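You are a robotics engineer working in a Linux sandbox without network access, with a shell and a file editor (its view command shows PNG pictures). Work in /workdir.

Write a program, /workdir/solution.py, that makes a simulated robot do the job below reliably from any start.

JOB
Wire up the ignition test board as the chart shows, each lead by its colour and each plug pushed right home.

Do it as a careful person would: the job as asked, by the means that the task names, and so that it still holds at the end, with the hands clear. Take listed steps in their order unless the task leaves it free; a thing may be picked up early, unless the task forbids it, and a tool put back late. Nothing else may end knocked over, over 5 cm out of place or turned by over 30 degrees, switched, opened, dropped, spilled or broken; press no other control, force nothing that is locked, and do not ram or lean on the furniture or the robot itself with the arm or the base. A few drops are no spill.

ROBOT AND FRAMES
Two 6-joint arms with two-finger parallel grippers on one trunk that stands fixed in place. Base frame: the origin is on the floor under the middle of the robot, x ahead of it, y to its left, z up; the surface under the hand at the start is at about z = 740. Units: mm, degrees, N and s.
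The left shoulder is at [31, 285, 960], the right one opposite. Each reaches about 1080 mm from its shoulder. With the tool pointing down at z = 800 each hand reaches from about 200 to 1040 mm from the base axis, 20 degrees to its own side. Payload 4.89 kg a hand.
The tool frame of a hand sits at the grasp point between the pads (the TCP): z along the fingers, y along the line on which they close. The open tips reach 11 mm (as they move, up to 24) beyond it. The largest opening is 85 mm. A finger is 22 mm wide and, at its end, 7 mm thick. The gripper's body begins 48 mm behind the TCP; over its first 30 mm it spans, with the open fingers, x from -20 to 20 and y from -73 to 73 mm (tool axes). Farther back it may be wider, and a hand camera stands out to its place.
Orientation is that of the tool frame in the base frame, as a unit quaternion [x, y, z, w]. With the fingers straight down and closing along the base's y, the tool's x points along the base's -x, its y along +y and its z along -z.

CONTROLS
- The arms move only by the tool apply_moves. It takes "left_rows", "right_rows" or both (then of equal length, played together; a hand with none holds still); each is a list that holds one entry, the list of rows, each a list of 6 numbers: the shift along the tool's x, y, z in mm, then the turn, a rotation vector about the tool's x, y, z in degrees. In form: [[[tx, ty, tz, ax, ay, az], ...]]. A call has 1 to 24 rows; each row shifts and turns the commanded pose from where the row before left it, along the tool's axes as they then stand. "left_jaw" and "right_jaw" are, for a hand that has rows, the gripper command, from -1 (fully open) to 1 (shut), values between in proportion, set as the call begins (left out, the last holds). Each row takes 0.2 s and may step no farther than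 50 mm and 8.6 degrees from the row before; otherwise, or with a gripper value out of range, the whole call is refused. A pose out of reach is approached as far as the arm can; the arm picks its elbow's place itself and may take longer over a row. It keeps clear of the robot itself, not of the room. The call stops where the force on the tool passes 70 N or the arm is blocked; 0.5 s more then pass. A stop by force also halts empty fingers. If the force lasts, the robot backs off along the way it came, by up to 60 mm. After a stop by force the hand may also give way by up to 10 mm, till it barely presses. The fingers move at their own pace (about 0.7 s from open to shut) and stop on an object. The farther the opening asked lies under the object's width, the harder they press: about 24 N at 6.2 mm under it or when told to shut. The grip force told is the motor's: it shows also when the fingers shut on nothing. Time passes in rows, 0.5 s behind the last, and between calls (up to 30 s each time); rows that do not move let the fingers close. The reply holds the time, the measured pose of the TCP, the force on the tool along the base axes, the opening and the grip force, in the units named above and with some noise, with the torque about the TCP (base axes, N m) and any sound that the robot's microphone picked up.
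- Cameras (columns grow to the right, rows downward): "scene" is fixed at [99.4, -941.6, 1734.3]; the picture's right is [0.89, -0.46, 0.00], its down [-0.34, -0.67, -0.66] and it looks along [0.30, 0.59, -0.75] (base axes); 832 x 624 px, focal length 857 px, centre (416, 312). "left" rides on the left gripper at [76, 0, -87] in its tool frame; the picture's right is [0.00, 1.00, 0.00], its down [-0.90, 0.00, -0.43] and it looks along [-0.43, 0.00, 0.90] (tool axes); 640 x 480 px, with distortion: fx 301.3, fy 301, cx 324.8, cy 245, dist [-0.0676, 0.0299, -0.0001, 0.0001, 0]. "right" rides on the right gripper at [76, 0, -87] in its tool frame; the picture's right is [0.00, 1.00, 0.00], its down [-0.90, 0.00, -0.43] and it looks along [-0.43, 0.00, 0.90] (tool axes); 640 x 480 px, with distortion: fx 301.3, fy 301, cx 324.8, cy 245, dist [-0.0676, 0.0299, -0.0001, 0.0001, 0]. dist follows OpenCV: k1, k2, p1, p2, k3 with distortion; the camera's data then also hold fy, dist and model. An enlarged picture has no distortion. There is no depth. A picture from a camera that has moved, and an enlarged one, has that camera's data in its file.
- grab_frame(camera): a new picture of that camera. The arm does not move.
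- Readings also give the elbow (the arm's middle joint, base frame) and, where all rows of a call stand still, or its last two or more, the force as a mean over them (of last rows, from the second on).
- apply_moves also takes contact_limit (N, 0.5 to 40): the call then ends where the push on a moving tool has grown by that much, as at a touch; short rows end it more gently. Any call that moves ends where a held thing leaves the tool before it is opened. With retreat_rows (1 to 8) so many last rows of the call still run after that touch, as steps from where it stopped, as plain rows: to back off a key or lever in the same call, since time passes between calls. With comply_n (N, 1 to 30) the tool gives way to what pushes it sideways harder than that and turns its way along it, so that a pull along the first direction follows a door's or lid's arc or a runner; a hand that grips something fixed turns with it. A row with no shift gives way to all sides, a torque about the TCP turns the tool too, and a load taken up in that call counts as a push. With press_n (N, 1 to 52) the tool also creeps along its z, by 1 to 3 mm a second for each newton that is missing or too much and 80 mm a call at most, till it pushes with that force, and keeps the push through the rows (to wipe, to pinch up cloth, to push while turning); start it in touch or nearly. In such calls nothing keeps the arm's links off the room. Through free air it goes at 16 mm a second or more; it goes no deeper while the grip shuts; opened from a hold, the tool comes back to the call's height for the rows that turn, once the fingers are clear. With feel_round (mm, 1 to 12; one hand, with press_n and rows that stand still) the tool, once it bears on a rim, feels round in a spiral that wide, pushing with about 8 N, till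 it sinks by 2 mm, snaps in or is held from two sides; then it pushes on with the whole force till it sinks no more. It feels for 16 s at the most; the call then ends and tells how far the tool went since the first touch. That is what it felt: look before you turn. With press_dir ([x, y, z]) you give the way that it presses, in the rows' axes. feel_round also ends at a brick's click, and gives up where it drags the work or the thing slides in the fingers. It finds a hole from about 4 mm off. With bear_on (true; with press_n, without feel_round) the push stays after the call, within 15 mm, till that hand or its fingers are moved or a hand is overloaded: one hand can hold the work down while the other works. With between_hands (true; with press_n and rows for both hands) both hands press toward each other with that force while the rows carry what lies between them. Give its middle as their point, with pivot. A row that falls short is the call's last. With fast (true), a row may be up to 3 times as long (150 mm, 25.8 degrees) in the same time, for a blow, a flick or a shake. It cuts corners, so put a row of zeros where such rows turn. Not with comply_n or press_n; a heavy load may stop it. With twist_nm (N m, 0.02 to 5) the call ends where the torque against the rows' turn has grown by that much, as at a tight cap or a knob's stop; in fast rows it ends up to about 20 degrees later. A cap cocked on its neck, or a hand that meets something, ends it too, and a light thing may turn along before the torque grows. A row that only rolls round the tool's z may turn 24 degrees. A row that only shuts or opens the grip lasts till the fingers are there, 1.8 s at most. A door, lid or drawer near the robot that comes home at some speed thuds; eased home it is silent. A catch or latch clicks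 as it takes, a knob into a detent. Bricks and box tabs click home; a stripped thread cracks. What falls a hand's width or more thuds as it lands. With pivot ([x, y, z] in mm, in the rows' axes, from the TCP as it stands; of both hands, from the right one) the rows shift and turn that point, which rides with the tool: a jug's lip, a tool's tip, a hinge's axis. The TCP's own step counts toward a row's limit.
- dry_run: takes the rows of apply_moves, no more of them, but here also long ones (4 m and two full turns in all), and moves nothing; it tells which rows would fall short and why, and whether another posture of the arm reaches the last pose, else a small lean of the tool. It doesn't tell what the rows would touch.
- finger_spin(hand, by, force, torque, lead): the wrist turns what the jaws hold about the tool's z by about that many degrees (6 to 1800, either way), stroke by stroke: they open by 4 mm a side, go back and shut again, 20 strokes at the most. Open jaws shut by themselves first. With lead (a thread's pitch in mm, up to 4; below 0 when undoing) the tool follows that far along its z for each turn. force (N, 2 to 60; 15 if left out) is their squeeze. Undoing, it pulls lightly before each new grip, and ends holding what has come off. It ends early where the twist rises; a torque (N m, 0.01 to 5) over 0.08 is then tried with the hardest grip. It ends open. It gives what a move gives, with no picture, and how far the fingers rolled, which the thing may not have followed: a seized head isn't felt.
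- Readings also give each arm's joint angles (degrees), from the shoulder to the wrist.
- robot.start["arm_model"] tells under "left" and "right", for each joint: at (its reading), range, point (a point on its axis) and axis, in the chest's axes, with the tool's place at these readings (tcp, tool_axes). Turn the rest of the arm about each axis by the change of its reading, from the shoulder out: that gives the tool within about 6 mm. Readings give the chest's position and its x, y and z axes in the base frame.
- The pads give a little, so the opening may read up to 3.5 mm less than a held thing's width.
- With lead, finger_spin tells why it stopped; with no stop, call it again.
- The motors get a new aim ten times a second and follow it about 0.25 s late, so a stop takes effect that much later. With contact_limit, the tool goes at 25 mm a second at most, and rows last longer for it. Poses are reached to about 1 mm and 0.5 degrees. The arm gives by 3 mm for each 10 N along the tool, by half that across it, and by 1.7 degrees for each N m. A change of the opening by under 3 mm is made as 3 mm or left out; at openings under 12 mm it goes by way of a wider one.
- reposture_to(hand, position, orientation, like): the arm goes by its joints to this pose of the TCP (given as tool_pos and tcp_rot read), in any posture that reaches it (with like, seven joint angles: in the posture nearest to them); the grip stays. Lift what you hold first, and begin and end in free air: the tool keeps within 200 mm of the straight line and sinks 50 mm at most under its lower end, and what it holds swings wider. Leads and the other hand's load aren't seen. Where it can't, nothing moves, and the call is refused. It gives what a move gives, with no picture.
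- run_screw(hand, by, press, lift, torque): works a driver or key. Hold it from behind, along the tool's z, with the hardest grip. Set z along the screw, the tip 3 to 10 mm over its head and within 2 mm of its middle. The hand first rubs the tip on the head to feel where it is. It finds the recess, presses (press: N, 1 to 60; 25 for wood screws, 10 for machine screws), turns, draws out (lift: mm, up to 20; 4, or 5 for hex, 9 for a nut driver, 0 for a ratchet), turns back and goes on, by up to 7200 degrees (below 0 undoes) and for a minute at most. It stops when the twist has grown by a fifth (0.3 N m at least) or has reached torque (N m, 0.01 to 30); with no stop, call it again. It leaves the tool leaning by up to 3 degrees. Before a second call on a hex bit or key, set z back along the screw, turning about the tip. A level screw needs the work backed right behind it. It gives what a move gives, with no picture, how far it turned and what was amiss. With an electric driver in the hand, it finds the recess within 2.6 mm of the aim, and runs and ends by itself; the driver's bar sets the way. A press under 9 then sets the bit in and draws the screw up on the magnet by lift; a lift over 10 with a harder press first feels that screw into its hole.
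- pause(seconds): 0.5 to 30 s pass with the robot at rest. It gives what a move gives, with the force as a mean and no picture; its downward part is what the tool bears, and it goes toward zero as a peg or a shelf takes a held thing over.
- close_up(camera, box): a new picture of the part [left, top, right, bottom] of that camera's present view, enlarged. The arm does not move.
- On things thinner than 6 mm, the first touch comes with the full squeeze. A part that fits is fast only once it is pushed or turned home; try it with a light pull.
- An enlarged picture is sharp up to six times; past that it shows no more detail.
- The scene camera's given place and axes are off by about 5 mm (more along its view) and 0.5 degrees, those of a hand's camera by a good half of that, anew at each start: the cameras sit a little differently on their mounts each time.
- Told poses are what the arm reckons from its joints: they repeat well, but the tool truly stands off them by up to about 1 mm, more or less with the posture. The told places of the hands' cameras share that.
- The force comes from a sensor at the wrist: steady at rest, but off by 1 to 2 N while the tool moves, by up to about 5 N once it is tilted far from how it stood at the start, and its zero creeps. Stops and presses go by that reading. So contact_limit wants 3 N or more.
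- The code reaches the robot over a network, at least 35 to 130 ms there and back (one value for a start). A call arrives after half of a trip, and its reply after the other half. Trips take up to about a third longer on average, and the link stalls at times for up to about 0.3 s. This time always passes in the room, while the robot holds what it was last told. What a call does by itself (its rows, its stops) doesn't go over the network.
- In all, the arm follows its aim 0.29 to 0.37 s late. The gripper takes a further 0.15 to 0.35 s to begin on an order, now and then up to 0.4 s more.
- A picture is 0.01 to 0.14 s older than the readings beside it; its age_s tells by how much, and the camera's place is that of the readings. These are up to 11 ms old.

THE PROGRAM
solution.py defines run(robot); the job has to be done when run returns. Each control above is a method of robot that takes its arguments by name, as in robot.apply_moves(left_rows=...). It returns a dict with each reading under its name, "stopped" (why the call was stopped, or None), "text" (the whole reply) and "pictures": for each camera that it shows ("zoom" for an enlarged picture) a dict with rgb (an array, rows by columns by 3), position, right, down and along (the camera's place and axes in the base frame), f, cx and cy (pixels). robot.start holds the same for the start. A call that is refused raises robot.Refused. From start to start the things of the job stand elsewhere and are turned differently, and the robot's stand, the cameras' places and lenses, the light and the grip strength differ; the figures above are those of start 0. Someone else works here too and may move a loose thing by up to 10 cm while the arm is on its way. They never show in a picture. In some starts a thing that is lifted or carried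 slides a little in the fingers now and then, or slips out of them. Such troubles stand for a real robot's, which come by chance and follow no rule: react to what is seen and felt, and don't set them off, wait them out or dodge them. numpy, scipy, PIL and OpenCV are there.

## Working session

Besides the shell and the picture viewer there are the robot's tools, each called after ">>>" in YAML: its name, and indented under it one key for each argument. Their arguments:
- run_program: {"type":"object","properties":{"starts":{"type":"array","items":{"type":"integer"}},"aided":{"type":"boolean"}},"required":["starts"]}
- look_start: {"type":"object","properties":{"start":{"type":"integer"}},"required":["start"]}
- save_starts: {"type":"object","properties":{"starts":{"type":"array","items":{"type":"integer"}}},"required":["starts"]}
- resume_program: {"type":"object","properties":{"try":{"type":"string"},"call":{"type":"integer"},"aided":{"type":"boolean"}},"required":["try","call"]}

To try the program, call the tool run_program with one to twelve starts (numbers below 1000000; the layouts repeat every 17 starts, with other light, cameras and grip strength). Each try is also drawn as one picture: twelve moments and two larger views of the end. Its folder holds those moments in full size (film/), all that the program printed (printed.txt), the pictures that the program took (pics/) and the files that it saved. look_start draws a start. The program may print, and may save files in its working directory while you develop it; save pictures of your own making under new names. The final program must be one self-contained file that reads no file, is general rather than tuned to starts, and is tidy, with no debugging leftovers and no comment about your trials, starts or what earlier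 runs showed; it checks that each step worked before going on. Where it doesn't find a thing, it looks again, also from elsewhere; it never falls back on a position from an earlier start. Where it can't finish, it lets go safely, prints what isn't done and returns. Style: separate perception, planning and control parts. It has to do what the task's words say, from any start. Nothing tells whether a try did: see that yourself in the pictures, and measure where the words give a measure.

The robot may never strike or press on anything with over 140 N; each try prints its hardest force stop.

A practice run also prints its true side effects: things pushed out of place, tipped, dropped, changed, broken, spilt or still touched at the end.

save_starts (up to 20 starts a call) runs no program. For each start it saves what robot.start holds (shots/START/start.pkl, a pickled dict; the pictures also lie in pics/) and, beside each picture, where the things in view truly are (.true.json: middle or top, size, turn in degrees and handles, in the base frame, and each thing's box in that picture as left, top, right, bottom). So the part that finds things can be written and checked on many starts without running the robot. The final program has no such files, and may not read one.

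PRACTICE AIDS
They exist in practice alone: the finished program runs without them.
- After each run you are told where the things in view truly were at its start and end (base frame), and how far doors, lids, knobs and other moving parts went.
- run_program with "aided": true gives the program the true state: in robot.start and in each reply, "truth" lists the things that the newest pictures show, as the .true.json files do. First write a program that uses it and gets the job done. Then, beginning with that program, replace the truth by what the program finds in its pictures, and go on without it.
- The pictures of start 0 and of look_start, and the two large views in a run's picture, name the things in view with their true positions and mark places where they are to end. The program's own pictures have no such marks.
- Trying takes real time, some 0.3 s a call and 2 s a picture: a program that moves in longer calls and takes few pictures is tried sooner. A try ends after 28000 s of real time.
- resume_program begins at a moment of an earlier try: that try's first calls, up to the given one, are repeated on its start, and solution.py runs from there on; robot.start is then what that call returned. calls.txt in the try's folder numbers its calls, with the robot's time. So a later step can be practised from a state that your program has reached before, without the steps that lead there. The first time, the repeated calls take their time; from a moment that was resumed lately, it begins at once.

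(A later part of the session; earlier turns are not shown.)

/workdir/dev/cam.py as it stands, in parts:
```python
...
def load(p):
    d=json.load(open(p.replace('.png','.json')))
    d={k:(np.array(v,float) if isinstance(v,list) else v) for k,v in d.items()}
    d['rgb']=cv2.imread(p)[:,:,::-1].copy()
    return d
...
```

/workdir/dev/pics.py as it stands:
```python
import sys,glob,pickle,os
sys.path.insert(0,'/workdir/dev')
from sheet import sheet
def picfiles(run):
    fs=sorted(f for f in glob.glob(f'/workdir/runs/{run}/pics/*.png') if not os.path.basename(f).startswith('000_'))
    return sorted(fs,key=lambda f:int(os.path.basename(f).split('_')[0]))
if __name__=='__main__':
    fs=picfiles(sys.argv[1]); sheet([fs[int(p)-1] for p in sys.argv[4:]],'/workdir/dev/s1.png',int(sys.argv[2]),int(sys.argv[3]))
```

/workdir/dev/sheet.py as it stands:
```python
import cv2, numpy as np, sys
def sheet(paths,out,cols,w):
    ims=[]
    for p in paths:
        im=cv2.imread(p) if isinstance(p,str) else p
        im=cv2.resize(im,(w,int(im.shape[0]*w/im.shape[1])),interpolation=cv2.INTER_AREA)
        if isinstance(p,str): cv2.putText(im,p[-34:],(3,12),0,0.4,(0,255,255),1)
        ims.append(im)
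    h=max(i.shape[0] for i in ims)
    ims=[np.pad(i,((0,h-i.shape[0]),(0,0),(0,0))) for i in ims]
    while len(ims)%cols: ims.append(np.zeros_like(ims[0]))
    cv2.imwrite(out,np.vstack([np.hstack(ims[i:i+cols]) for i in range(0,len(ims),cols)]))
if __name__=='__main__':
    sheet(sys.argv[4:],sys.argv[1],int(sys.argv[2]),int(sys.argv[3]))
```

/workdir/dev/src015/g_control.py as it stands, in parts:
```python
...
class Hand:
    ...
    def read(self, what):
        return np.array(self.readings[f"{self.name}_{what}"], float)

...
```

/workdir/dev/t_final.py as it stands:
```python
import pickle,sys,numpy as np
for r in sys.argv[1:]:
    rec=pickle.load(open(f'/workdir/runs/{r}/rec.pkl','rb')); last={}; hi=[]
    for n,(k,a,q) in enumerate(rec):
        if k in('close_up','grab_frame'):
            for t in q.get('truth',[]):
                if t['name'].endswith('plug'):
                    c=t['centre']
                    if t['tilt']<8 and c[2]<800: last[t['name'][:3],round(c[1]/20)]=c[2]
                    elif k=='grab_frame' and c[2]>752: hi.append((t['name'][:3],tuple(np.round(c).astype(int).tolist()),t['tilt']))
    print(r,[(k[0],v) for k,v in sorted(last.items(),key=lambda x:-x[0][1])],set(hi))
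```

>>> run_program:
  starts: [38,34,39,41,47,50]
  aided: true

```text
start 38: the program ran to its end; ended at 988 s after 623 calls; force stops 0; side effects: none; picture: runs/017_start38/film.png
truly, at the start (base frame, mm): yellow lead middle [303.0, 44.0, 742.0]; yellow plug middle [338.0, 201.0, 746.0], turned -6.0 degrees; yellow plug middle [252.0, -108.0, 746.0], turned 161.0 degrees; black lead middle [363.0, 102.0, 742.0]; black plug middle [371.0, 261.0, 746.0], turned 179.0 degrees; black plug middle [355.0, -58.0, 746.0], turned 177.0 degrees; blue lead middle [242.0, 178.0, 742.0]; blue plug middle [229.0, 337.0, 746.0], turned -175.0 degrees; blue plug middle [256.0, 18.0, 746.0], turned -175.0 degrees; green lead middle [288.0, -204.0, 742.0]; green plug middle [305.0, -45.0, 746.0], turned 174.0 degrees; green plug middle [271.0, -363.0, 746.0], turned 174.0 degrees; red lead middle [348.0, -267.0, 742.0]; red plug middle [389.0, -112.0, 746.0], turned 165.0 degrees; red plug middle [307.0, -421.0, 746.0], turned 165.0 degrees; wiring chart middle [722.0, -20.0, 873.0], turned -91.0 degrees
truly, at the end (base frame, mm): yellow lead middle [468.0, 170.0, 819.0]; yellow plug middle [481.0, 165.0, 791.0], turned 4.0 degrees; yellow plug middle [481.0, 250.0, 791.0], turned 172.0 degrees; black lead middle [502.0, 50.0, 871.0]; black plug middle [481.0, 125.0, 791.0], turned -3.0 degrees; black plug middle [481.0, 10.0, 794.0], turned 162.0 degrees; blue lead middle [491.0, 3.0, 810.0]; blue plug middle [481.0, 85.0, 791.0], turned 40.0 degrees; blue plug middle [481.0, -80.0, 791.0], turned -106.0 degrees; green lead middle [495.0, -159.0, 879.0]; green plug middle [481.0, -120.0, 791.0], turned 6.0 degrees; green plug middle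 [481.0, -210.0, 791.0], turned -116.0 degrees; red lead middle [495.0, -326.0, 871.0]; red plug middle [481.0, -250.0, 791.0], turned -18.0 degrees; red plug middle [481.0, -355.0, 791.0], turned 163.0 degrees; scrap tray middle [445.0, 625.0, 754.0], turned -90.0 degrees
Not done: the plug in SWITCH OFF wasn't seen to be home
[623 t988 p189] cpu 70 MB 385 T 10 S 2 P 4

start 34: the program ran to its end; ended at 943 s after 688 calls; force stops 0; side effects: none; picture: runs/017_start34/film.png
truly, at the start (base frame, mm): yellow lead middle [470.0, 137.0, 742.0]; yellow plug middle [470.0, 298.0, 746.0], turned 180.0 degrees; yellow plug middle [469.0, -22.0, 746.0], turned 180.0 degrees; black lead middle [412.0, 112.0, 742.0]; black plug middle [420.0, 271.0, 746.0], turned 177.0 degrees; black plug middle [404.0, -48.0, 746.0], turned 177.0 degrees; blue lead middle [359.0, 60.0, 742.0]; blue plug middle [378.0, 218.0, 746.0], turned 173.0 degrees; blue plug middle [340.0, -99.0, 746.0], turned 173.0 degrees; green lead middle [447.0, -297.0, 742.0]; green plug middle [466.0, -138.0, 746.0], turned 173.0 degrees; green plug middle [428.0, -456.0, 746.0], turned 173.0 degrees; red lead middle [396.0, -298.0, 742.0]; red plug middle [416.0, -139.0, 746.0], turned 173.0 degrees; red plug middle [375.0, -456.0, 746.0], turned 173.0 degrees; wiring chart middle [818.0, -119.0, 873.0], turned -94.0 degrees
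truly, at the end (base frame, mm): yellow lead middle [607.0, 202.0, 874.0]; yellow plug middle [581.0, 250.0, 791.0], turned -13.0 degrees; yellow plug middle [581.0, 165.0, 791.0], turned 168.0 degrees; black lead middle [577.0, 96.0, 806.0]; black plug middle [581.0, 10.0, 796.0], turned 20.0 degrees; black plug middle [581.0, 125.0, 791.0], turned -179.0 degrees; blue lead middle [571.0, 23.0, 823.0]; blue plug middle [581.0, -80.0, 796.0], turned 44.0 degrees; blue plug middle [581.0, 86.0, 793.0], turned 176.0 degrees; green lead middle [567.0, -183.0, 803.0]; green plug middle [581.0, -210.0, 796.0], turned -5.0 degrees; green plug middle [581.0, -120.0, 791.0], turned -110.0 degrees; red lead middle [586.0, -271.0, 816.0]; red plug middle [581.0, -355.0, 791.0], turned 12.0 degrees; red plug middle [581.0, -250.0, 791.0], turned -178.0 degrees; scrap tray middle [545.0, 625.0, 754.0], turned -90.0 degrees
Not done: the plug in SWITCH OFF wasn't seen to be home; the plug in STATOR PULSE wasn't seen to be home; the plug in REGULATOR AC wasn't seen to be home
[688 t943 p205] cpu 60 MB 445 T 10 S 0 P 7

start 39: the program ran to its end; ended at 1057 s after 667 calls; force stops 0; side effects: none; picture: runs/017_start39/film.png
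truly, at the start (base frame, mm): yellow lead middle [372.0, 202.0, 742.0]; yellow plug middle [357.0, 361.0, 746.0], turned -175.0 degrees; yellow plug middle [385.0, 44.0, 746.0], turned -176.0 degrees; black lead middle [391.0, 253.0, 744.0]; black plug middle [411.0, 411.0, 746.0], turned -2.0 degrees; black plug middle [325.0, 113.0, 746.0], turned 144.0 degrees; blue lead middle [312.0, 269.0, 742.0]; blue plug middle [348.0, 425.0, 746.0], turned 167.0 degrees; blue plug middle [276.0, 113.0, 746.0], turned 167.0 degrees; green lead middle [300.0, -145.0, 743.0]; green plug middle [341.0, 11.0, 746.0], turned -12.0 degrees; green plug middle [269.0, -302.0, 746.0], turned 179.0 degrees; red lead middle [290.0, -180.0, 742.0]; red plug middle [262.0, -25.0, 746.0], turned -172.0 degrees; red plug middle [313.0, -335.0, 746.0], turned -1.0 degrees; wiring chart middle [757.0, -44.0, 873.0], turned -90.0 degrees
truly, at the end (base frame, mm): yellow lead middle [510.0, 259.0, 873.0]; yellow plug middle [481.0, 300.0, 791.0], turned 29.0 degrees; yellow plug middle [481.0, 215.0, 791.0], turned 175.0 degrees; black lead middle [508.0, 109.0, 871.0]; black plug middle [481.0, 175.0, 791.0], turned 15.0 degrees; black plug middle [481.0, 60.0, 794.0], turned -133.0 degrees; blue lead middle [491.0, 51.0, 809.0]; blue plug middle [481.0, 135.0, 791.0], turned 0.0 degrees; blue plug middle [481.0, -30.0, 791.0], turned -110.0 degrees; green lead middle [512.0, -117.0, 872.0]; green plug middle [482.0, -70.0, 791.0], turned 15.0 degrees; green plug middle [481.0, -160.0, 791.0], turned 166.0 degrees; red lead middle [472.0, -222.0, 822.0]; red plug middle [482.0, -304.0, 797.0], turned 7.0 degrees; red plug middle [481.0, -200.0, 791.0], turned 172.0 degrees; scrap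 tray middle [445.0, 675.0, 754.0], turned -90.0 degrees
Not done: the plug in BATTERY PLUS wasn't seen to be home
[667 t1057 p186] cpu 57 MB 413 T 10 S 0 P 7

start 41: the program ran to its end; ended at 1036 s after 648 calls; force stops 0; side effects: none; picture: runs/017_start41/film.png
truly, at the start (base frame, mm): yellow lead middle [363.0, 146.0, 742.0]; yellow plug middle [361.0, 306.0, 746.0], turned -179.0 degrees; yellow plug middle [366.0, -14.0, 746.0], turned -179.0 degrees; black lead middle [275.0, 128.0, 742.0]; black plug middle [301.0, 286.0, 746.0], turned 171.0 degrees; black plug middle [249.0, -30.0, 746.0], turned 171.0 degrees; blue lead middle [322.0, 279.0, 742.0]; blue plug middle [349.0, 436.0, 746.0], turned 170.0 degrees; blue plug middle [294.0, 121.0, 746.0], turned 170.0 degrees; green lead middle [406.0, -125.0, 742.0]; green plug middle [409.0, 34.0, 746.0], turned 179.0 degrees; green plug middle [402.0, -285.0, 746.0], turned 179.0 degrees; red lead middle [300.0, -178.0, 742.0]; red plug middle [331.0, -21.0, 746.0], turned 169.0 degrees; red plug middle [268.0, -335.0, 746.0], turned 169.0 degrees; wiring chart middle [747.0, 14.0, 873.0], turned -88.0 degrees
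truly, at the end (base frame, mm): yellow lead middle [507.0, 251.0, 876.0]; yellow plug middle [481.0, 300.0, 792.0], turned 12.0 degrees; yellow plug middle [481.0, 215.0, 791.0], turned 178.0 degrees; black lead middle [499.0, 97.0, 867.0]; black plug middle [481.0, 175.0, 791.0], turned 15.0 degrees; black plug middle [481.0, 60.0, 791.0], turned 151.0 degrees; blue lead middle [514.0, 41.0, 848.0]; blue plug middle [481.0, 135.0, 791.0], turned 2.0 degrees; blue plug middle [481.0, -30.0, 791.0], turned -149.0 degrees; green lead middle [473.0, -82.0, 837.0]; green plug middle [481.0, -160.0, 791.0], turned 24.0 degrees; green plug middle [481.0, -70.0, 791.0], turned 179.0 degrees; red lead middle [481.0, -226.0, 815.0]; red plug middle [481.0, -306.0, 797.0], turned -44.0 degrees; red plug middle [481.0, -200.0, 791.0], turned -120.0 degrees; base gasket middle [320.0, -708.0, 760.0], turned -90.0 degrees
Not done: the plug in BATTERY PLUS wasn't seen to be home
[648 t1036 p184] cpu 61 MB 387 T 10 S 2 P 5

start 47: the program ran to its end; ended at 1041 s after 703 calls; force stops 0; side effects: none; picture: runs/017_start47/film.png
truly, at the start (base frame, mm): yellow lead middle [352.0, 101.0, 742.0]; yellow plug middle [375.0, 259.0, 746.0], turned -9.0 degrees; yellow plug middle [328.0, -57.0, 746.0], turned 172.0 degrees; black lead middle [334.0, 242.0, 744.0]; black plug middle [370.0, 397.0, 746.0], turned -14.0 degrees; black plug middle [297.0, 87.0, 746.0], turned 166.0 degrees; blue lead middle [307.0, 179.0, 742.0]; blue plug middle [270.0, 329.0, 746.0], turned 5.0 degrees; blue plug middle [350.0, 30.0, 749.0], turned 175.0 degrees; green lead middle [378.0, -157.0, 742.0]; green plug middle [387.0, 3.0, 746.0], turned 177.0 degrees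; green plug middle [369.0, -316.0, 746.0], turned 177.0 degrees; red lead middle [318.0, -300.0, 742.0]; red plug middle [341.0, -142.0, 746.0], turned 172.0 degrees; red plug middle [295.0, -458.0, 746.0], turned 172.0 degrees; wiring chart middle [754.0, -63.0, 873.0], turned -98.0 degrees
truly, at the end (base frame, mm): yellow lead middle [467.0, 230.0, 806.0]; yellow plug middle [481.0, 215.0, 791.0], turned -69.0 degrees; yellow plug middle [481.0, 300.0, 791.0], turned -119.0 degrees; black lead middle [503.0, 97.0, 866.0]; black plug middle [481.0, 175.0, 791.0], turned 15.0 degrees; black plug middle [481.0, 60.0, 791.0], turned 167.0 degrees; blue lead middle [492.0, 41.0, 865.0]; blue plug middle [481.0, 135.0, 791.0], turned 34.0 degrees; blue plug middle [481.0, -30.0, 791.0], turned 135.0 degrees; green lead middle [472.0, -151.0, 821.0]; green plug middle [481.0, -160.0, 791.0], turned 1.0 degrees; green plug middle [481.0, -70.0, 791.0], turned -167.0 degrees; red lead middle [468.0, -233.0, 841.0]; red plug middle [482.0, -306.0, 797.0], turned -30.0 degrees; red plug middle [481.0, -200.0, 791.0], turned -118.0 degrees; scrap tray middle [445.0, 675.0, 754.0], turned -90.0 degrees
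Not done: the plug in BATTERY PLUS wasn't seen to be home
[703 t1041 p198] cpu 67 MB 404 T 10 S 3 P 6

start 50: the program ran to its end; ended at 872 s after 641 calls; force stops 0; side effects: none; picture: runs/017_start50/film.png
truly, at the start (base frame, mm): yellow lead middle [455.0, 134.0, 742.0]; yellow plug middle [457.0, 289.0, 746.0], turned -13.0 degrees; yellow plug middle [455.0, -20.0, 746.0], turned 170.0 degrees; black lead middle [466.0, 229.0, 744.0]; black plug middle [519.0, 380.0, 746.0], turned -17.0 degrees; black plug middle [409.0, 79.0, 746.0], turned 159.0 degrees; blue lead middle [357.0, 209.0, 742.0]; blue plug middle [332.0, 367.0, 746.0], turned -171.0 degrees; blue plug middle [382.0, 51.0, 746.0], turned -171.0 degrees; green lead middle [470.0, -312.0, 742.0]; green plug middle [470.0, -152.0, 746.0], turned -180.0 degrees; green plug middle [471.0, -472.0, 746.0], turned -180.0 degrees; red lead middle [359.0, -304.0, 742.0]; red plug middle [385.0, -146.0, 746.0], turned 171.0 degrees; red plug middle [333.0, -462.0, 746.0], turned 171.0 degrees; wiring chart middle [817.0, -97.0, 873.0], turned -90.0 degrees
truly, at the end (base frame, mm): yellow lead middle [608.0, 206.0, 874.0]; yellow plug middle [582.0, 250.0, 791.0], turned -15.0 degrees; yellow plug middle [581.0, 165.0, 791.0], turned 180.0 degrees; black lead middle [608.0, 51.0, 867.0]; black plug middle [581.0, 125.0, 791.0], turned 15.0 degrees; black plug middle [581.0, 10.0, 791.0], turned -163.0 degrees; blue lead middle [577.0, 21.0, 830.0]; blue plug middle [581.0, -80.0, 791.0], turned 18.0 degrees; blue plug middle [581.0, 85.0, 791.0], turned -179.0 degrees; green lead middle [611.0, -167.0, 872.0]; green plug middle [581.0, -120.0, 791.0], turned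 1.0 degrees; green plug middle [581.0, -210.0, 791.0], turned 178.0 degrees; red lead middle [583.0, -274.0, 809.0]; red plug middle [581.0, -355.0, 795.0], turned 8.0 degrees; red plug middle [581.0, -250.0, 791.0], turned 179.0 degrees; scrap tray middle [545.0, 625.0, 754.0], turned -90.0 degrees
Not done: the plug in BATTERY PLUS wasn't seen to be home
[641 t872 p190] cpu 53 MB 401 T 10 S 1 P 5
```

```bash
cd /workdir && rm dev/cfg.txt; for s in 38 34 39 41; do echo "== $s"; grep -E "MODE|AGAIN|PRESS|standing|pop|INSPECT|TRANSFER [a-z]" runs/017_start$s/log.txt | sed 's/^\[[0-9]* t[0-9]* p\([0-9]*\)\]/p\1/; s/TRANSFER \([a-z]*\) .* s0\.[0-9]* /T \1 /; s/err\[[^]]* \([-0-9.]*\) *\]/e\1/; s/F \[.*//' | awk '/INSPECT/{print;next} {print}' | cut -c1-170 | grep -v "standing.* e-\?0\.[0-9]* truetilt[89][0-9]$" ; done | head -190
```

```text
== 38
p15 T green REGULATOR AC c0.41 right 45 60
p22   MODE regrip
p24   AGAIN True 8.4/-1/o12 7.4/-1/o18 7.4/-1/o18 7.4/-2/o12 6.7/12/o12 2.3/8/o12* 2.3/14/o12 2.2/20/o12 
p26   standing green -0.75  e truetilt90
p29 T green STATOR CHARGE c1.01 right 45 0
p36   MODE shoulder
p38   AGAIN False 8.4/-1/o12 8.4/-1/o18 7.4/-1/o18 7.4/-2/o12 
p40   standing green 4.75  e truetilt89
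p40   PRESS_DOWN -60.5/-2/o19 -13.4/-1/o19 -12.3/-1/o19 -12.4/-1/o8 -12.4/-1/o8 -0.5/8/o7* -0.4/13/o7 -0.3/18/o7 -0.2/26/o7 -0.6/2/o7 0.5/-1/o22 -46.8/-2/o22
p42   standing green -0.75  e truetilt89
p50 T red REGULATOR DC c0.48 right 45 -15
p57   MODE again
p57   AGAIN True 3.3/4/o12 3.4/-1/o18 4.3/-1/o18 4.4/-2/o12 4.3/13/o12 4.1/17/o12 4.0/25/o12 
p59   standing red -0.5  e truetilt90
p70 T red BATTERY PLUS c0.00 right 52 -30
p77   MODE shoulder
p79   AGAIN False 9.8/-0/o12 8.6/-0/o18 7.7/-1/o18 7.7/-1/o12 
p81   standing red 4.5  e truetilt89
p81   PRESS_DOWN -59.6/-1/o22 -12.2/-1/o22 -12.1/-0/o8 -12.1/-0/o8 -0.2/10/o7* 0.1/16/o7 0.1/21/o7 0.4/29/o8 -0.3/4/o7 -0.4/-1/o22 -46.3/-1/o22
p83   standing red -0.25  e truetilt89
p88 T black CDI KEY c0.50 left 45 0
p95   MODE regrip
p97   AGAIN True 7.1/2/o12 7.1/1/o18 7.1/1/o18 8.1/2/o12 7.3/12/o12 6.2/16/o12 2.4/14/o12* 2.4/18/o12 2.2/25/o12 
p99   standing black -1.25  e truetilt89
p103 T black SWITCH OFF c0.00 left 45 0
p110   MODE late
p112   AGAIN False 8.8/4/o12 7.9/1/o18 7.9/1/o18 6.8/1/o12 
p114   standing black 5.0  e truetilt89
p116   standing black 5.0  e truetilt89
p119 T yellow CDI COIL c0.35 left 45 0
p126   MODE again
p126   AGAIN True 1.4/4/o12 0.5/2/o18 3.4/1/o18 3.4/1/o12 3.3/12/o12 3.2/19/o12 3.1/24/o12 
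p128   standing yellow -0.5  e truetilt89
p131 T yellow COIL IN c0.00 left 45 15
p138   MODE regrip
p140   AGAIN True 9.5/2/o12 8.5/2/o18 7.5/2/o18 7.5/2/o12 6.6/13/o12 5.8/16/o12 1.6/12/o12* 1.5/18/o12 1.5/26/o12 
p142   standing yellow -0.5  e truetilt90
p145 T blue CDI PULSE c0.53 left 45 30
p154   MODE shoulder
p156   AGAIN False 6.5/2/o12 6.5/2/o18 7.7/2/o18 7.6/2/o12 
p158   standing blue 5.0  e truetilt90
p158   PRESS_DOWN -60.7/1/o19 -13.2/2/o19 -13.3/2/o8 -13.4/1/o8 -0.7/10/o6* -0.6/16/o6 -0.5/21/o6 -0.3/26/o6 -0.8/5/o6 -1.0/2/o22 -48.3/1/o22
p160   standing blue -1.0  e truetilt88
p163 T blue STATOR PULSE c0.00 right 45 0
p170   MODE again
p170   AGAIN True 4.0/2/o12 4.0/-2/o18 3.9/-2/o18 3.9/-2/o12 3.9/10/o12 3.8/15/o12 3.7/22/o12 
p172   standing blue -0.75  e truetilt90
p173   standing yellow -0.5  e truetilt90
p174   standing yellow -0.25  e truetilt90
p175   standing black -0.25  e truetilt90
p176   standing blue 0.0  e truetilt89
p177   standing black 5.0  e truetilt89
p178   standing black 6.25  e truetilt89
p179   standing black 5.0  e truetilt89
p180   standing black 4.75  e truetilt89
p180   PRESS_DOWN -60.8/1/o20 -12.2/1/o20 -13.4/1/o20 -12.0/1/o20 -12.0/1/o6 -12.0/1/o6 -2.9/15/o6 -1.9/19/o6* -1.9/23/o6 -3.5/8/o6 -3.7/1/o22 -48.6/0/o22
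p181   standing black 3.5  e truetilt89
p182   standing black 3.75  e truetilt89
p183   standing black 2.25  e truetilt89
p184   standing black 4.0  e truetilt89
p185   standing blue -0.25  e truetilt90
p186   standing green -0.25  e truetilt89
p187   standing green -0.25  e truetilt90
p188   standing red 0.25  e truetilt90
p189   standing red -1.0  e truetilt89
p189 INSPECT ['SWITCH OFF']
== 34
p15 T red REGULATOR DC c0.20 right 45 0
p22   MODE regrip
p24   AGAIN True 9.3/-0/o12 8.5/-1/o18 7.4/-1/o18 7.4/-1/o12 6.7/10/o12 5.8/13/o12 1.8/9/o12* 1.6/15/o12 0.1/17/o12 
p26   standing red -0.5  e truetilt89
p29 T red BATTERY PLUS c0.00 right 45 0
p38   MODE shoulder
p40   AGAIN False 8.4/2/o12 7.4/-1/o18 7.5/-1/o18 7.5/-1/o12 
p42   standing red 4.75  e truetilt90
p42   PRESS_DOWN -60.7/-1/o19 -12.4/1/o19 -12.5/0/o19 -13.6/-0/o19 -13.7/0/o6 -13.7/0/o6 -4.8/18/o6 -4.4/23/o7 -5.1/4/o6 -5.4/0/o22 -52.0/-1/o22
p44   standing red 4.5  e truetilt89
p49 T black CDI KEY c0.21 left 45 0
p56   MODE again
p56   AGAIN True 0.6/4/o12 0.2/4/o18 4.5/0/o18 4.5/0/o12 4.4/11/o12 4.2/15/o12 2.6/18/o12 0.4/19/o12 
p58   standing black -1.0  e truetilt90
p62 T black SWITCH OFF c0.00 left 45 0
p71   MODE shoulder
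p73   AGAIN False 9.5/4/o12 8.3/2/o18 7.4/1/o18 7.4/2/o12 
p75   standing black 4.5  e truetilt89
p75   PRESS_DOWN -59.6/0/o19 -12.3/2/o19 -12.5/2/o6 -12.5/2/o6 -5.1/19/o7 -4.7/23/o7 -4.2/27/o7 -5.2/7/o6 -5.5/2/o22 -50.7/0/o22
p77   standing black 4.5  e truetilt89
p80 T blue CDI PULSE c0.24 left 45 0
p87   MODE regrip
p89   AGAIN True 8.0/2/o12 8.0/1/o18 8.0/1/o18 8.1/2/o12 7.5/11/o12 6.7/14/o12 4.2/16/o12 3.1/20/o12* 2.8/24/o12 
p91   standing blue 1.25  e truetilt88
p94 T blue STATOR PULSE c0.00 right 45 0
p103   MODE late
p105   AGAIN False 9.7/-0/o12 9.7/-1/o18 7.8/-1/o18 7.8/-1/o12 
p107   standing blue 5.25  e truetilt89
p109   standing blue 5.25  e truetilt89
p113 T yellow CDI COIL c0.65 left 45 0
p120   MODE again
p120   AGAIN True 0.8/4/o12 0.5/4/o18 4.3/1/o18 4.3/1/o12 4.2/13/o12 4.1/17/o12 3.0/20/o12 0.6/22/o12 
p122   standing yellow -0.5  e truetilt89
p129 T yellow COIL IN c0.00 left 45 0
p136   MODE regrip
p138   AGAIN True 12.0/2/o12 12.0/1/o18 7.6/1/o18 7.7/1/o12 6.8/12/o12 5.8/15/o12 1.6/10/o12* 1.5/18/o12 1.5/23/o12 
p140   standing yellow -0.75  e truetilt89
p143 T green REGULATOR AC c0.81 right 45 0
p150   MODE shoulder
p152   AGAIN False 9.1/-1/o12 9.1/-1/o18 8.2/-1/o18 7.2/-1/o12 
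p154   standing green 4.75  e truetilt90
p154   PRESS_DOWN -60.7/-1/o19 -13.2/0/o19 -13.1/0/o19 -12.3/0/o19 -12.6/-0/o6 -12.6/0/o6 -4.5/18/o6 -4.2/22/o6 -3.8/27/o7 -4.5/6/o6 -4.7/-0/o22 -50.4/-1/o22
p156   standing green 3.75  e truetilt88
p159 T green STATOR CHARGE c0.00 right 45 0
p168   MODE again
p168   AGAIN True 0.6/2/o12 0.6/-1/o18 4.8/-2/o18 4.9/-1/o12 4.9/9/o12 4.6/15/o12 1.8/16/o12 0.5/19/o12 
p170   standing green -0.75  e truetilt89
p171   standing yellow 0.5  e truetilt89
p172   standing yellow 0.5  e truetilt89
p173   standing black -0.25  e truetilt90
p174   standing blue 2.0  e truetilt88
p175   standing black 5.5  e truetilt88
p176   standing black 4.75  e truetilt88
p177   standing black 5.25  e truetilt88
p178   standing black 3.25  e truetilt88
p178   PRESS_DOWN -59.2/1/o19 -11.3/1/o19 -11.3/1/o19 -11.0/1/o6 -11.0/1/o6 -5.0/17/o6 -4.7/20/o6 -4.3/24/o6 -5.4/4/o6 -3.3/1/o22 -50.7/0/o22
p179   standing black 5.0  e truetilt88
p180   standing black 3.5  e truetilt88
p181   standing black 6.5  e truetilt88
p182   standing black 3.5  e truetilt88
p183   standing blue 5.75  e truetilt86
p184   standing blue 5.75  e truetilt86
p185   standing blue 4.75  e truetilt86
p186   standing blue 6.0  e truetilt86
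p186   PRESS_DOWN -60.2/-0/o19 -13.3/1/o19 -12.4/1/o6 -12.4/1/o6 -5.0/18/o6 -4.6/22/o7 -4.4/27/o7 -5.0/4/o6 -5.1/-1/o22 -52.2/-1/o22
p187   standing blue 4.5  e truetilt89
p188   standing blue 5.25  e truetilt89
p189   standing blue 4.0  e truetilt89
p190   standing blue 6.0  e truetilt89
p191   standing green -0.25  e truetilt89
p192   standing green 4.25  e truetilt89
p193   standing green 5.5  e truetilt89
p194   standing green 3.0  e truetilt89
p195   standing green 4.75  e truetilt89
p195   PRESS_DOWN -59.5/-1/o19 -11.5/-0/o19 -11.5/-0/o7 -11.5/-0/o7 -4.6/16/o7 -4.2/20/o7 -3.6/24/o7 -4.8/3/o7 -3.5/-0/o22 -51.3/-1/o22
p196   standing green 4.75  e truetilt89
p197   standing green 5.0  e truetilt89
p198   standing green 4.25  e truetilt89
p199   standing green 6.0  e truetilt89
p200   standing red -0.25  e truetilt89
p201   standing red 4.75  e truetilt90
p202   standing red 5.75  e truetilt90
p203   standing red 4.75  e truetilt90
p204   standing red 4.5  e truetilt90
p204   PRESS_DOWN -60.5/-1/o19 -12.7/-0/o19 -12.8/-1/o8 -12.7/-1/o8 -0.4/8/o7* -0.3/14/o7 -0.2/18/o7 -0.1/25/o7 -0.7/2/o3 0.4/-0/o22 -47.5/-1/o22
p205   standing red -0.5  e truetilt89
p205 INSPECT ['SWITCH OFF', 'STATOR PULSE', 'REGULATOR AC']
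== 39
p15 T green REGULATOR AC c0.22 left 45 0
p22   MODE regrip
p24   AGAIN True 10.5/3/o12 10.5/3/o18 7.8/2/o18 7.8/3/o12 7.1/11/o12 6.4/14/o12 1.9/11/o12* 1.8/15/o12 1.6/20/o12 
p26   standing green -0.75  e truetilt89
p29 T green STATOR CHARGE c0.00 right 45 0
p36   MODE shoulder
p38   AGAIN False 9.4/1/o12 8.8/0/o18 7.8/0/o18 7.9/0/o12 
p40   standing green 4.75  e truetilt89
p40   PRESS_DOWN -60.8/-1/o19 -13.0/-0/o19 -12.9/-0/o6 -12.9/-0/o6 -4.0/17/o8 -3.4/21/o8 -2.7/25/o8 -2.0/-0/o17 -2.1/-0/o22 -50.2/-1/o22
p42   standing green 4.0  e truetilt89
p45 T red REGULATOR DC c0.28 left 45 -15
p52   MODE again
p52   AGAIN True 0.6/5/o12 0.3/5/o18 4.7/2/o18 4.8/3/o12 4.6/12/o12 4.4/17/o12 3.5/20/o12 1.0/20/o12 
p54   standing red -0.5  e truetilt89
p57 T red BATTERY PLUS c0.00 left 45 -30
p64   MODE shoulder
p66   AGAIN False 8.2/3/o12 8.2/3/o18 8.2/3/o18 7.3/2/o12 
p68   standing red 5.5  e truetilt89
p68   PRESS_DOWN -61.5/0/o19 -14.1/3/o19 -13.0/2/o19 -14.3/2/o19 -14.4/2/o6 -14.4/2/o6 -5.5/16/o6 -5.2/21/o7 -4.9/24/o7 -4.5/27/o7 -5.6/5/o6 -4.7/2/o22 -52.1/1/o22
p70   standing red 5.25  e truetilt87
p75 T black CDI KEY c0.48 right 45 0
p82   MODE regrip
p84   AGAIN False 11.0/1/o12 10.4/1/o18 7.3/1/o18 7.4/1/o12 7.1/9/o12 6.0/12/o12 5.3/15/o12 1.0/12/o12* 
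p86   standing black -1.25  e truetilt89
p90 T black SWITCH OFF c0.00 left 45 0
p97   MODE late
p99   AGAIN False 9.0/6/o12 8.2/2/o18 7.1/3/o18 7.2/3/o12 
p101   standing black 5.0  e truetilt90
p103   standing black 5.0  e truetilt90
p106 T yellow CDI COIL c0.28 left 45 0
p113   MODE again
p113   AGAIN True 0.4/6/o12 0.2/5/o18 4.3/2/o18 4.3/2/o12 4.2/15/o12 4.0/19/o12 1.6/20/o12 0.2/24/o12 
p115   standing yellow -0.5  e truetilt89
p118 T yellow COIL IN c0.00 right 45 30
```

```bash
cd /workdir && python dev/t_final.py $(ls runs | grep '^017') | cut -c1-220; for s in 41 47 50; do echo "== $s"; grep -E "MODE|AGAIN|PRESS|standing|pop|TRANSFER [a-z]" runs/017_start$s/log.txt | sed 's/^\[\([0-9]*\) t[0-9]* p\([0-9]*\)\]/\1/; s/TRANSFER \([a-z]*\) .* s0\.[0-9]* /T \1 /; s/err\[[^]]* \([-0-9.]*\) *\]/e\1/; s/F \[.*//' | awk '/ T /{printf "\n%s %s %s",$3,$4,$5} /MODE/{printf " %s",$3} /AGAIN/{printf " [%s] %s %s %s %s",$1,$3,$(NF-2),$(NF-1),$NF} /PRESS/{printf " PRESS%s",($0~/\*/)?"*":""} /standing/{printf " s%s",$4}' | cut -c1-150; done; echo; grep -n "AGAIN" runs/017_start34/log.txt | sed -n 5p | cut -c1-60; python - <<'E'
import glob,pickle,re,numpy as np
for r in sorted(glob.glob('/workdir/runs/01[1-6]*')):
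    log=open(r+'/log.txt').read(); g=[float(x) for x in re.findall(r'grip ([\d.]+) z',log) if float(x)>8]
    if g: print(r.split('_start')[1],round(np.median(g)),end=' | ')
E
```

```text
017_start34 [('yel', 797.0), ('yel', 791.0), ('yel', 791.0), ('bla', 791.0), ('blu', 793.0), ('bla', 796.0), ('bla', 796.0), ('blu', 796.0), ('gre', 791.0), ('gre', 796.0), ('red', 791.0), ('red', 791.0)] set()
017_start38 [('yel', 791.0), ('yel', 791.0), ('bla', 791.0), ('blu', 791.0), ('bla', 794.0), ('blu', 791.0), ('gre', 791.0), ('gre', 791.0), ('red', 791.0), ('red', 791.0)] set()
017_start39 [('yel', 791.0), ('yel', 791.0), ('bla', 791.0), ('blu', 791.0), ('bla', 794.0), ('blu', 791.0), ('gre', 791.0), ('gre', 791.0), ('red', 791.0), ('red', 797.0)] set()
017_start41 [('yel', 792.0), ('yel', 791.0), ('bla', 791.0), ('blu', 791.0), ('bla', 791.0), ('blu', 791.0), ('gre', 791.0), ('gre', 791.0), ('red', 791.0), ('red', 797.0)] set()
017_start47 [('yel', 791.0), ('yel', 791.0), ('bla', 791.0), ('blu', 791.0), ('bla', 791.0), ('blu', 791.0), ('gre', 791.0), ('gre', 791.0), ('red', 791.0), ('red', 797.0)] set()
017_start50 [('yel', 791.0), ('yel', 791.0), ('bla', 791.0), ('blu', 791.0), ('bla', 791.0), ('blu', 791.0), ('gre', 791.0), ('gre', 791.0), ('red', 791.0), ('red', 795.0)] set()
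== 41

black CDI KEY regrip [69] False 5.8/9/o12 5.0/13/o12 1.0/11/o12* s-1.25
black SWITCH OFF shoulder [115] False 7.4/1/o18 7.4/1/o18 7.4/1/o12 s5.0 PRESS* s-0.75
red REGULATOR DC again [175] True 4.8/12/o12 4.7/19/o12 4.6/28/o12 s-0.75
red BATTERY PLUS shoulder [248] False 8.0/-1/o18 7.0/-1/o18 7.1/-1/o12 s5.5 PRESS s5.25
yellow CDI COIL regrip [309] True 1.8/12/o12* 1.7/19/o12 1.5/24/o12 s-0.75
yellow COIL IN late [354] False 8.8/-2/o18 6.9/-2/o18 6.9/-2/o12 s5.25 s5.25
blue CDI PULSE again [407] True 3.8/12/o12 3.7/17/o12 3.7/20/o12 s-1.0
blue STATOR PULSE regrip [457] True 1.6/7/o12* 1.5/12/o12 1.2/19/o12 s-0.5
green STATOR CHARGE shoulder [521] False 11.6/-2/o18 7.6/-2/o18 7.7/-2/o12 s5.0 PRESS* s-0.75
green REGULATOR AC again [580] True 4.7/11/o12 4.5/15/o12 4.4/22/o12 s-0.75 s6.25 s7.5 PRESS* s1.5 s0.5 s-0.75 s-0.25 s0.0 s-0.25 s-0.25 s-0.25 s-0.25
== 47

black CDI KEY regrip [67] True 5.3/17/o12 1.2/13/o12* 1.2/19/o12 s-1.0
black SWITCH OFF shoulder [114] False 10.4/0/o18 7.3/-0/o18 7.3/-0/o12 s4.75 PRESS* s-0.5
red REGULATOR DC again [180] True 5.0/2/o12 4.8/18/o12 4.8/24/o12 s-0.75
red BATTERY PLUS shoulder [233] False 11.0/-0/o18 7.9/0/o18 8.0/0/o12 s5.5 PRESS s6.5
blue CDI PULSE regrip [299] True 1.4/8/o12* 1.2/13/o12 1.2/22/o12 s-1.0
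blue STATOR PULSE late [368] False 9.6/1/o18 7.7/1/o18 7.7/1/o12 s4.75 s4.75
green REGULATOR AC again [418] True 5.1/13/o12 5.1/22/o12 4.9/26/o12 s-0.75
green STATOR CHARGE regrip [484] True 2.3/10/o12* 2.1/18/o12 2.1/23/o12 s-0.75
yellow CDI COIL shoulder [544] False 6.9/0/o18 6.9/0/o18 7.0/0/o12 s4.75 PRESS s4.5
yellow COIL IN again [610] True 4.7/12/o12 4.7/18/o12 4.6/23/o12 s-0.75 s-0.25 s5.75 s5.75 s6.5 PRESS* s0.5 s-1.0 s0.25 s0.5 s4.5 s5.25 s5.25 s4.0 PRE
== 50

red REGULATOR DC regrip [67] True 1.9/8/o12* 1.8/13/o12 -0.2/15/o12 s-0.5
red BATTERY PLUS shoulder [115] False 8.7/-3/o18 7.7/-2/o18 6.9/-2/o12 s4.75 PRESS s4.5
black CDI KEY again [180] True 4.2/16/o12 2.5/20/o12 1.1/22/o12 s-1.5
black SWITCH OFF shoulder [223] False 6.4/0/o18 6.3/0/o18 7.4/0/o12 s5.0 PRESS* s-1.0
yellow CDI COIL regrip [286] True 2.7/10/o12* 2.6/16/o12 0.7/18/o12 s-0.5
yellow COIL IN late [333] False 7.8/1/o18 6.7/0/o18 6.7/0/o12 s5.0 s5.0
blue CDI PULSE again [382] True 4.0/16/o12 1.9/18/o12 0.4/19/o12 s-0.75
blue STATOR PULSE regrip [434] True 1.9/7/o12* 1.9/11/o12 1.7/17/o12 s-1.0
green REGULATOR AC shoulder [500] False 7.7/-2/o18 7.7/-2/o18 7.7/-2/o12 s4.75 PRESS* s-1.0
green STATOR CHARGE again [563] True 3.8/13/o12 2.2/15/o12 -0.5/16/o12 s-1.0 s6.5 s6.25 s6.75 s8.5 PRESS* s1.25 s0.0 s-1.0 s-0.25 s-0.5 s-0.25 s-0.5 s

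115:[292 t406 p89]   AGAIN True 8.0/2/o12 8.0/1/o18 8.0/1/o1
1 33 | 10 35 | 12 22 | 14 42 | Traceback (most recent call last):
  File "<stdin>", line 3, in <module>
FileNotFoundError: [Errno 2] No such file or directory: '/workdir/runs/011_start16/log.txt'
```

```bash
cd /workdir && python - <<'E'
import glob,pickle,re,os,numpy as np
from scipy.spatial.transform import Rotation
np.set_printoptions(precision=2,suppress=True,linewidth=200)
G={}
for r in sorted(glob.glob('/workdir/runs/01[1-6]*')):
    if not os.path.exists(r+'/log.txt'): continue
    log=open(r+'/log.txt').read(); g=[float(x) for x in re.findall(r'grip ([\d.]+) z',log) if float(x)>8]
    if g: G[int(r.split('_start')[1])]=round(np.median(g))
print(sorted((v,k) for k,v in G.items()))
def show(run,a,b):
    rec=pickle.load(open(f'/workdir/runs/{run}/rec.pkl','rb')); print(run)
    for n in range(a,b):
        k,a_,q=rec[n]
        if k!='apply_moves': continue
        h='left' if 'left_rows' in a_ else 'right'
        R=Rotation.from_quat(q[h+'_tcp_rot']).as_matrix(); p=np.array(q[h+'_tool_pos'])
        print(n,h,'corner',p+R@[11,0,23.7],'roll %.2f'%np.degrees(R[2,1]),np.array(q[h+'_ft_force']),np.array(q[h+'_moment']),q[h+'_opening'],q[h+'_grip_force'],[l for l in q['text'].splitlines() if l.startswith('heard')])
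show('017_start34',278,296)
show('017_start34',57,70)
E
python dev/pics.py 017_start34 4 380 86 87 88 89 90 91 174 183
```

```text
[(22, 12), (22, 21), (24, 27), (24, 43), (25, 19), (25, 50), (26, 30), (27, 48), (28, 17), (28, 34), (28, 35), (29, 26), (29, 33), (29, 36), (29, 37), (30, 4), (30, 18), (30, 25), (30, 39), (30, 51), (31, 3), (31, 28), (31, 29), (33, 1), (34, 31), (34, 49), (35, 10), (35, 41), (36, 22), (36, 32), (36, 42), (37, 45), (39, 6), (39, 24), (40, 20), (40, 23), (40, 40), (42, 14), (42, 47), (44, 7), (44, 38), (45, 44), (45, 46)]
017_start34
278 left corner [571.31  83.36 800.05] roll 0.28 [1.3 1.9 1.2] [-0.18  0.28 -0.17] 12.5 27.8 []
279 left corner [571.47  83.91 794.11] roll 0.35 [1.7 2.8 7.5] [-0.18  0.32 -0.17] 12.5 28.0 []
280 left corner [571.27  83.86 791.95] roll 0.24 [1.5 2.7 9.2] [-0.16  0.22 -0.15] 12.5 27.9 []
281 left corner [571.26  83.91 791.97] roll 0.34 [2.4 1.9 2.3] [-0.17  0.33 -0.15] 12.5 27.3 []
284 left corner [571.26  83.91 791.97] roll 0.34 [2.1 2.  1.9] [-0.17  0.31 -0.15] 12.5 28.0 []
285 left corner [571.26  83.91 791.97] roll 0.34 [1.7 1.9 1.4] [-0.2   0.34 -0.17] 17.9 0.1 []
286 left corner [571.26  83.91 791.97] roll 0.34 [2.  1.7 1.3] [-0.17  0.34 -0.15] 17.9 0.0 []
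287 left corner [571.26  83.91 792.07] roll 0.34 [1.5 1.9 1.6] [-0.2   0.34 -0.17] 12.5 28.0 []
288 left corner [571.24  83.86 791.47] roll 0.24 [ 1.6  3.1 10.8] [-0.16  0.23 -0.16] 12.5 27.8 []
289 left corner [571.13  84.11 790.71] roll 0.30 [ 0.7  3.2 14.4] [-0.12  0.11 -0.11] 12.5 27.9 []
290 left corner [571.35  83.66 788.22] roll 0.20 [ 2.3  3.5 15.8] [-0.14  0.08 -0.15] 12.5 27.8 []
291 left corner [571.74  83.75 787.05] roll 0.20 [ 1.8  4.2 20. ] [-0.15 -0.02 -0.17] 12.5 28.2 ['heard: snap']
292 left corner [571.84  83.81 786.8 ] roll 0.26 [ 0.7  4.5 24. ] [-0.09  0.03 -0.12] 12.5 28.1 []
293 left corner [571.86  83.86 787.11] roll 0.24 [1.9 2.3 3.9] [-0.17  0.23 -0.17] 12.5 28.6 []
294 left corner [570.86  84.06 786.41] roll 0.24 [2.5 1.5 2.7] [-0.21  0.38 -0.23] 22.0 0.1 []
295 left corner [532.26  84.16 824.51] roll 0.24 [1.8 2.  0.4] [-0.19  0.23 -0.17] 22.0 0.1 []
017_start34
58 right corner [ 571.91 -249.6   793.33] roll 0.21 [ 2.5 -0.5 -0.2] [0.05 0.14 0.05] 12.5 27.4 []
59 right corner [ 571.91 -249.7   792.53] roll 0.21 [ 1.9 -1.  -0.7] [0.09 0.19 0.1 ] 17.9 0.2 []
60 right corner [ 572.01 -249.6   791.43] roll 0.21 [ 1.5 -0.8 -0.7] [0.08 0.15 0.09] 17.9 0.0 []
61 right corner [ 572.01 -249.6   791.43] roll 0.21 [ 1.7 -0.8 -1. ] [0.08 0.14 0.09] 12.5 28.1 []
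62 right corner [ 572.23 -249.7   790.71] roll 0.21 [-0.4 -0.5  9.6] [0.11 0.03 0.12] 12.5 28.4 []
63 right corner [ 572.3  -249.6   789.78] roll 0.21 [ 1.  -0.9 13.4] [ 0.05 -0.12  0.05] 12.5 27.7 []
64 right corner [ 571.99 -249.39  785.84] roll 0.26 [ 1.3 -1.2  9. ] [ 0.09 -0.06  0.07] 12.5 27.8 ['heard: snap']
65 right corner [ 572.1  -249.6   785.58] roll 0.21 [-1.1 -1.  15.1] [ 0.07 -0.13  0.07] 12.5 27.8 []
66 right corner [ 572.29 -249.8   784.12] roll 0.21 [-0.5 -1.4 16.7] [ 0.11 -0.1   0.16] 12.5 27.6 []
67 right corner [ 572.14 -249.85  784.27] roll 0.11 [ 2.5 -0.8  1.8] [0.08 0.05 0.07] 12.5 27.7 []
68 right corner [ 571.82 -249.24  783.99] roll 0.32 [-0.2  0.1  2.3] [0.07 0.09 0.07] 22.0 0.1 []
69 right corner [ 533.32 -249.24  821.49] roll 0.36 [ 2.4 -0.7 -1.5] [0.08 0.15 0.05] 22.0 0.1 []
```

View /workdir/dev/s1.png

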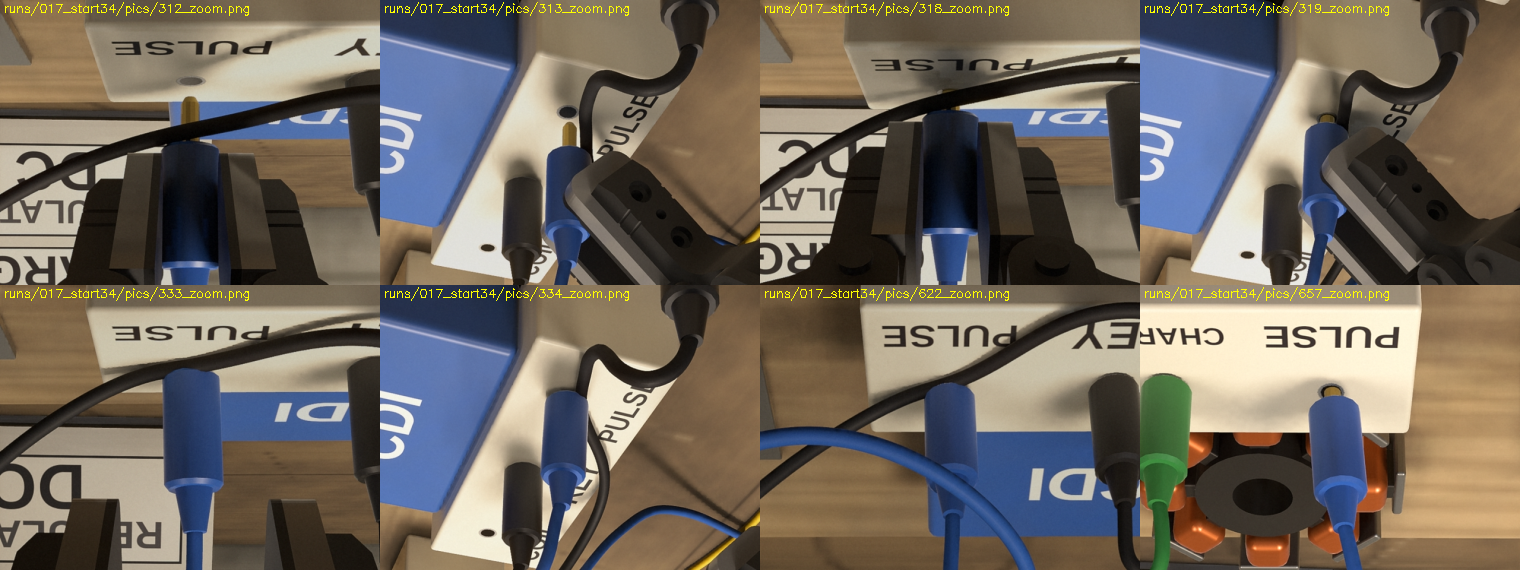

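```bash
cd /workdir/dev && cat > t_near.py <<'E'
import glob,re,os,sys,pickle
from pics import picfiles
from sheet import sheet
out=[]
for r in sorted(glob.glob('/workdir/runs/01[3-7]*')):
    if not os.path.exists(r+'/log.txt'): continue
    run=os.path.basename(r); fs=picfiles(run); done=set(); cur=None; first=None
    for l in open(r+'/log.txt'):
        m=re.match(r'\[\d+ t\d+ p(\d+)\] +(.*)',l)
        if not m: continue
        p,t=int(m.group(1)),m.group(2)
        m=re.match(r'TRANSFER \w+ .* s0\.\d+ (.*) c[\d.]+',t)
        if m: cur=m.group(1); first=None
        if t.startswith('line_up True'): first=p
        if t.startswith('TRANSFER -> True'):
            if (cur=='CDI PULSE' and {'CDI KEY','SWITCH OFF'}<=done) or (cur=='SWITCH OFF' and {'CDI PULSE','STATOR PULSE'}<=done): out.append((run,cur,fs[first-1]))
            done.add(cur)
print(len(out),sum(o[1]=='CDI PULSE' for o in out))
sheet([o[2] for o in out],'/workdir/dev/s1.png',8,240)
E
python t_near.py
```

```text
44 34
```

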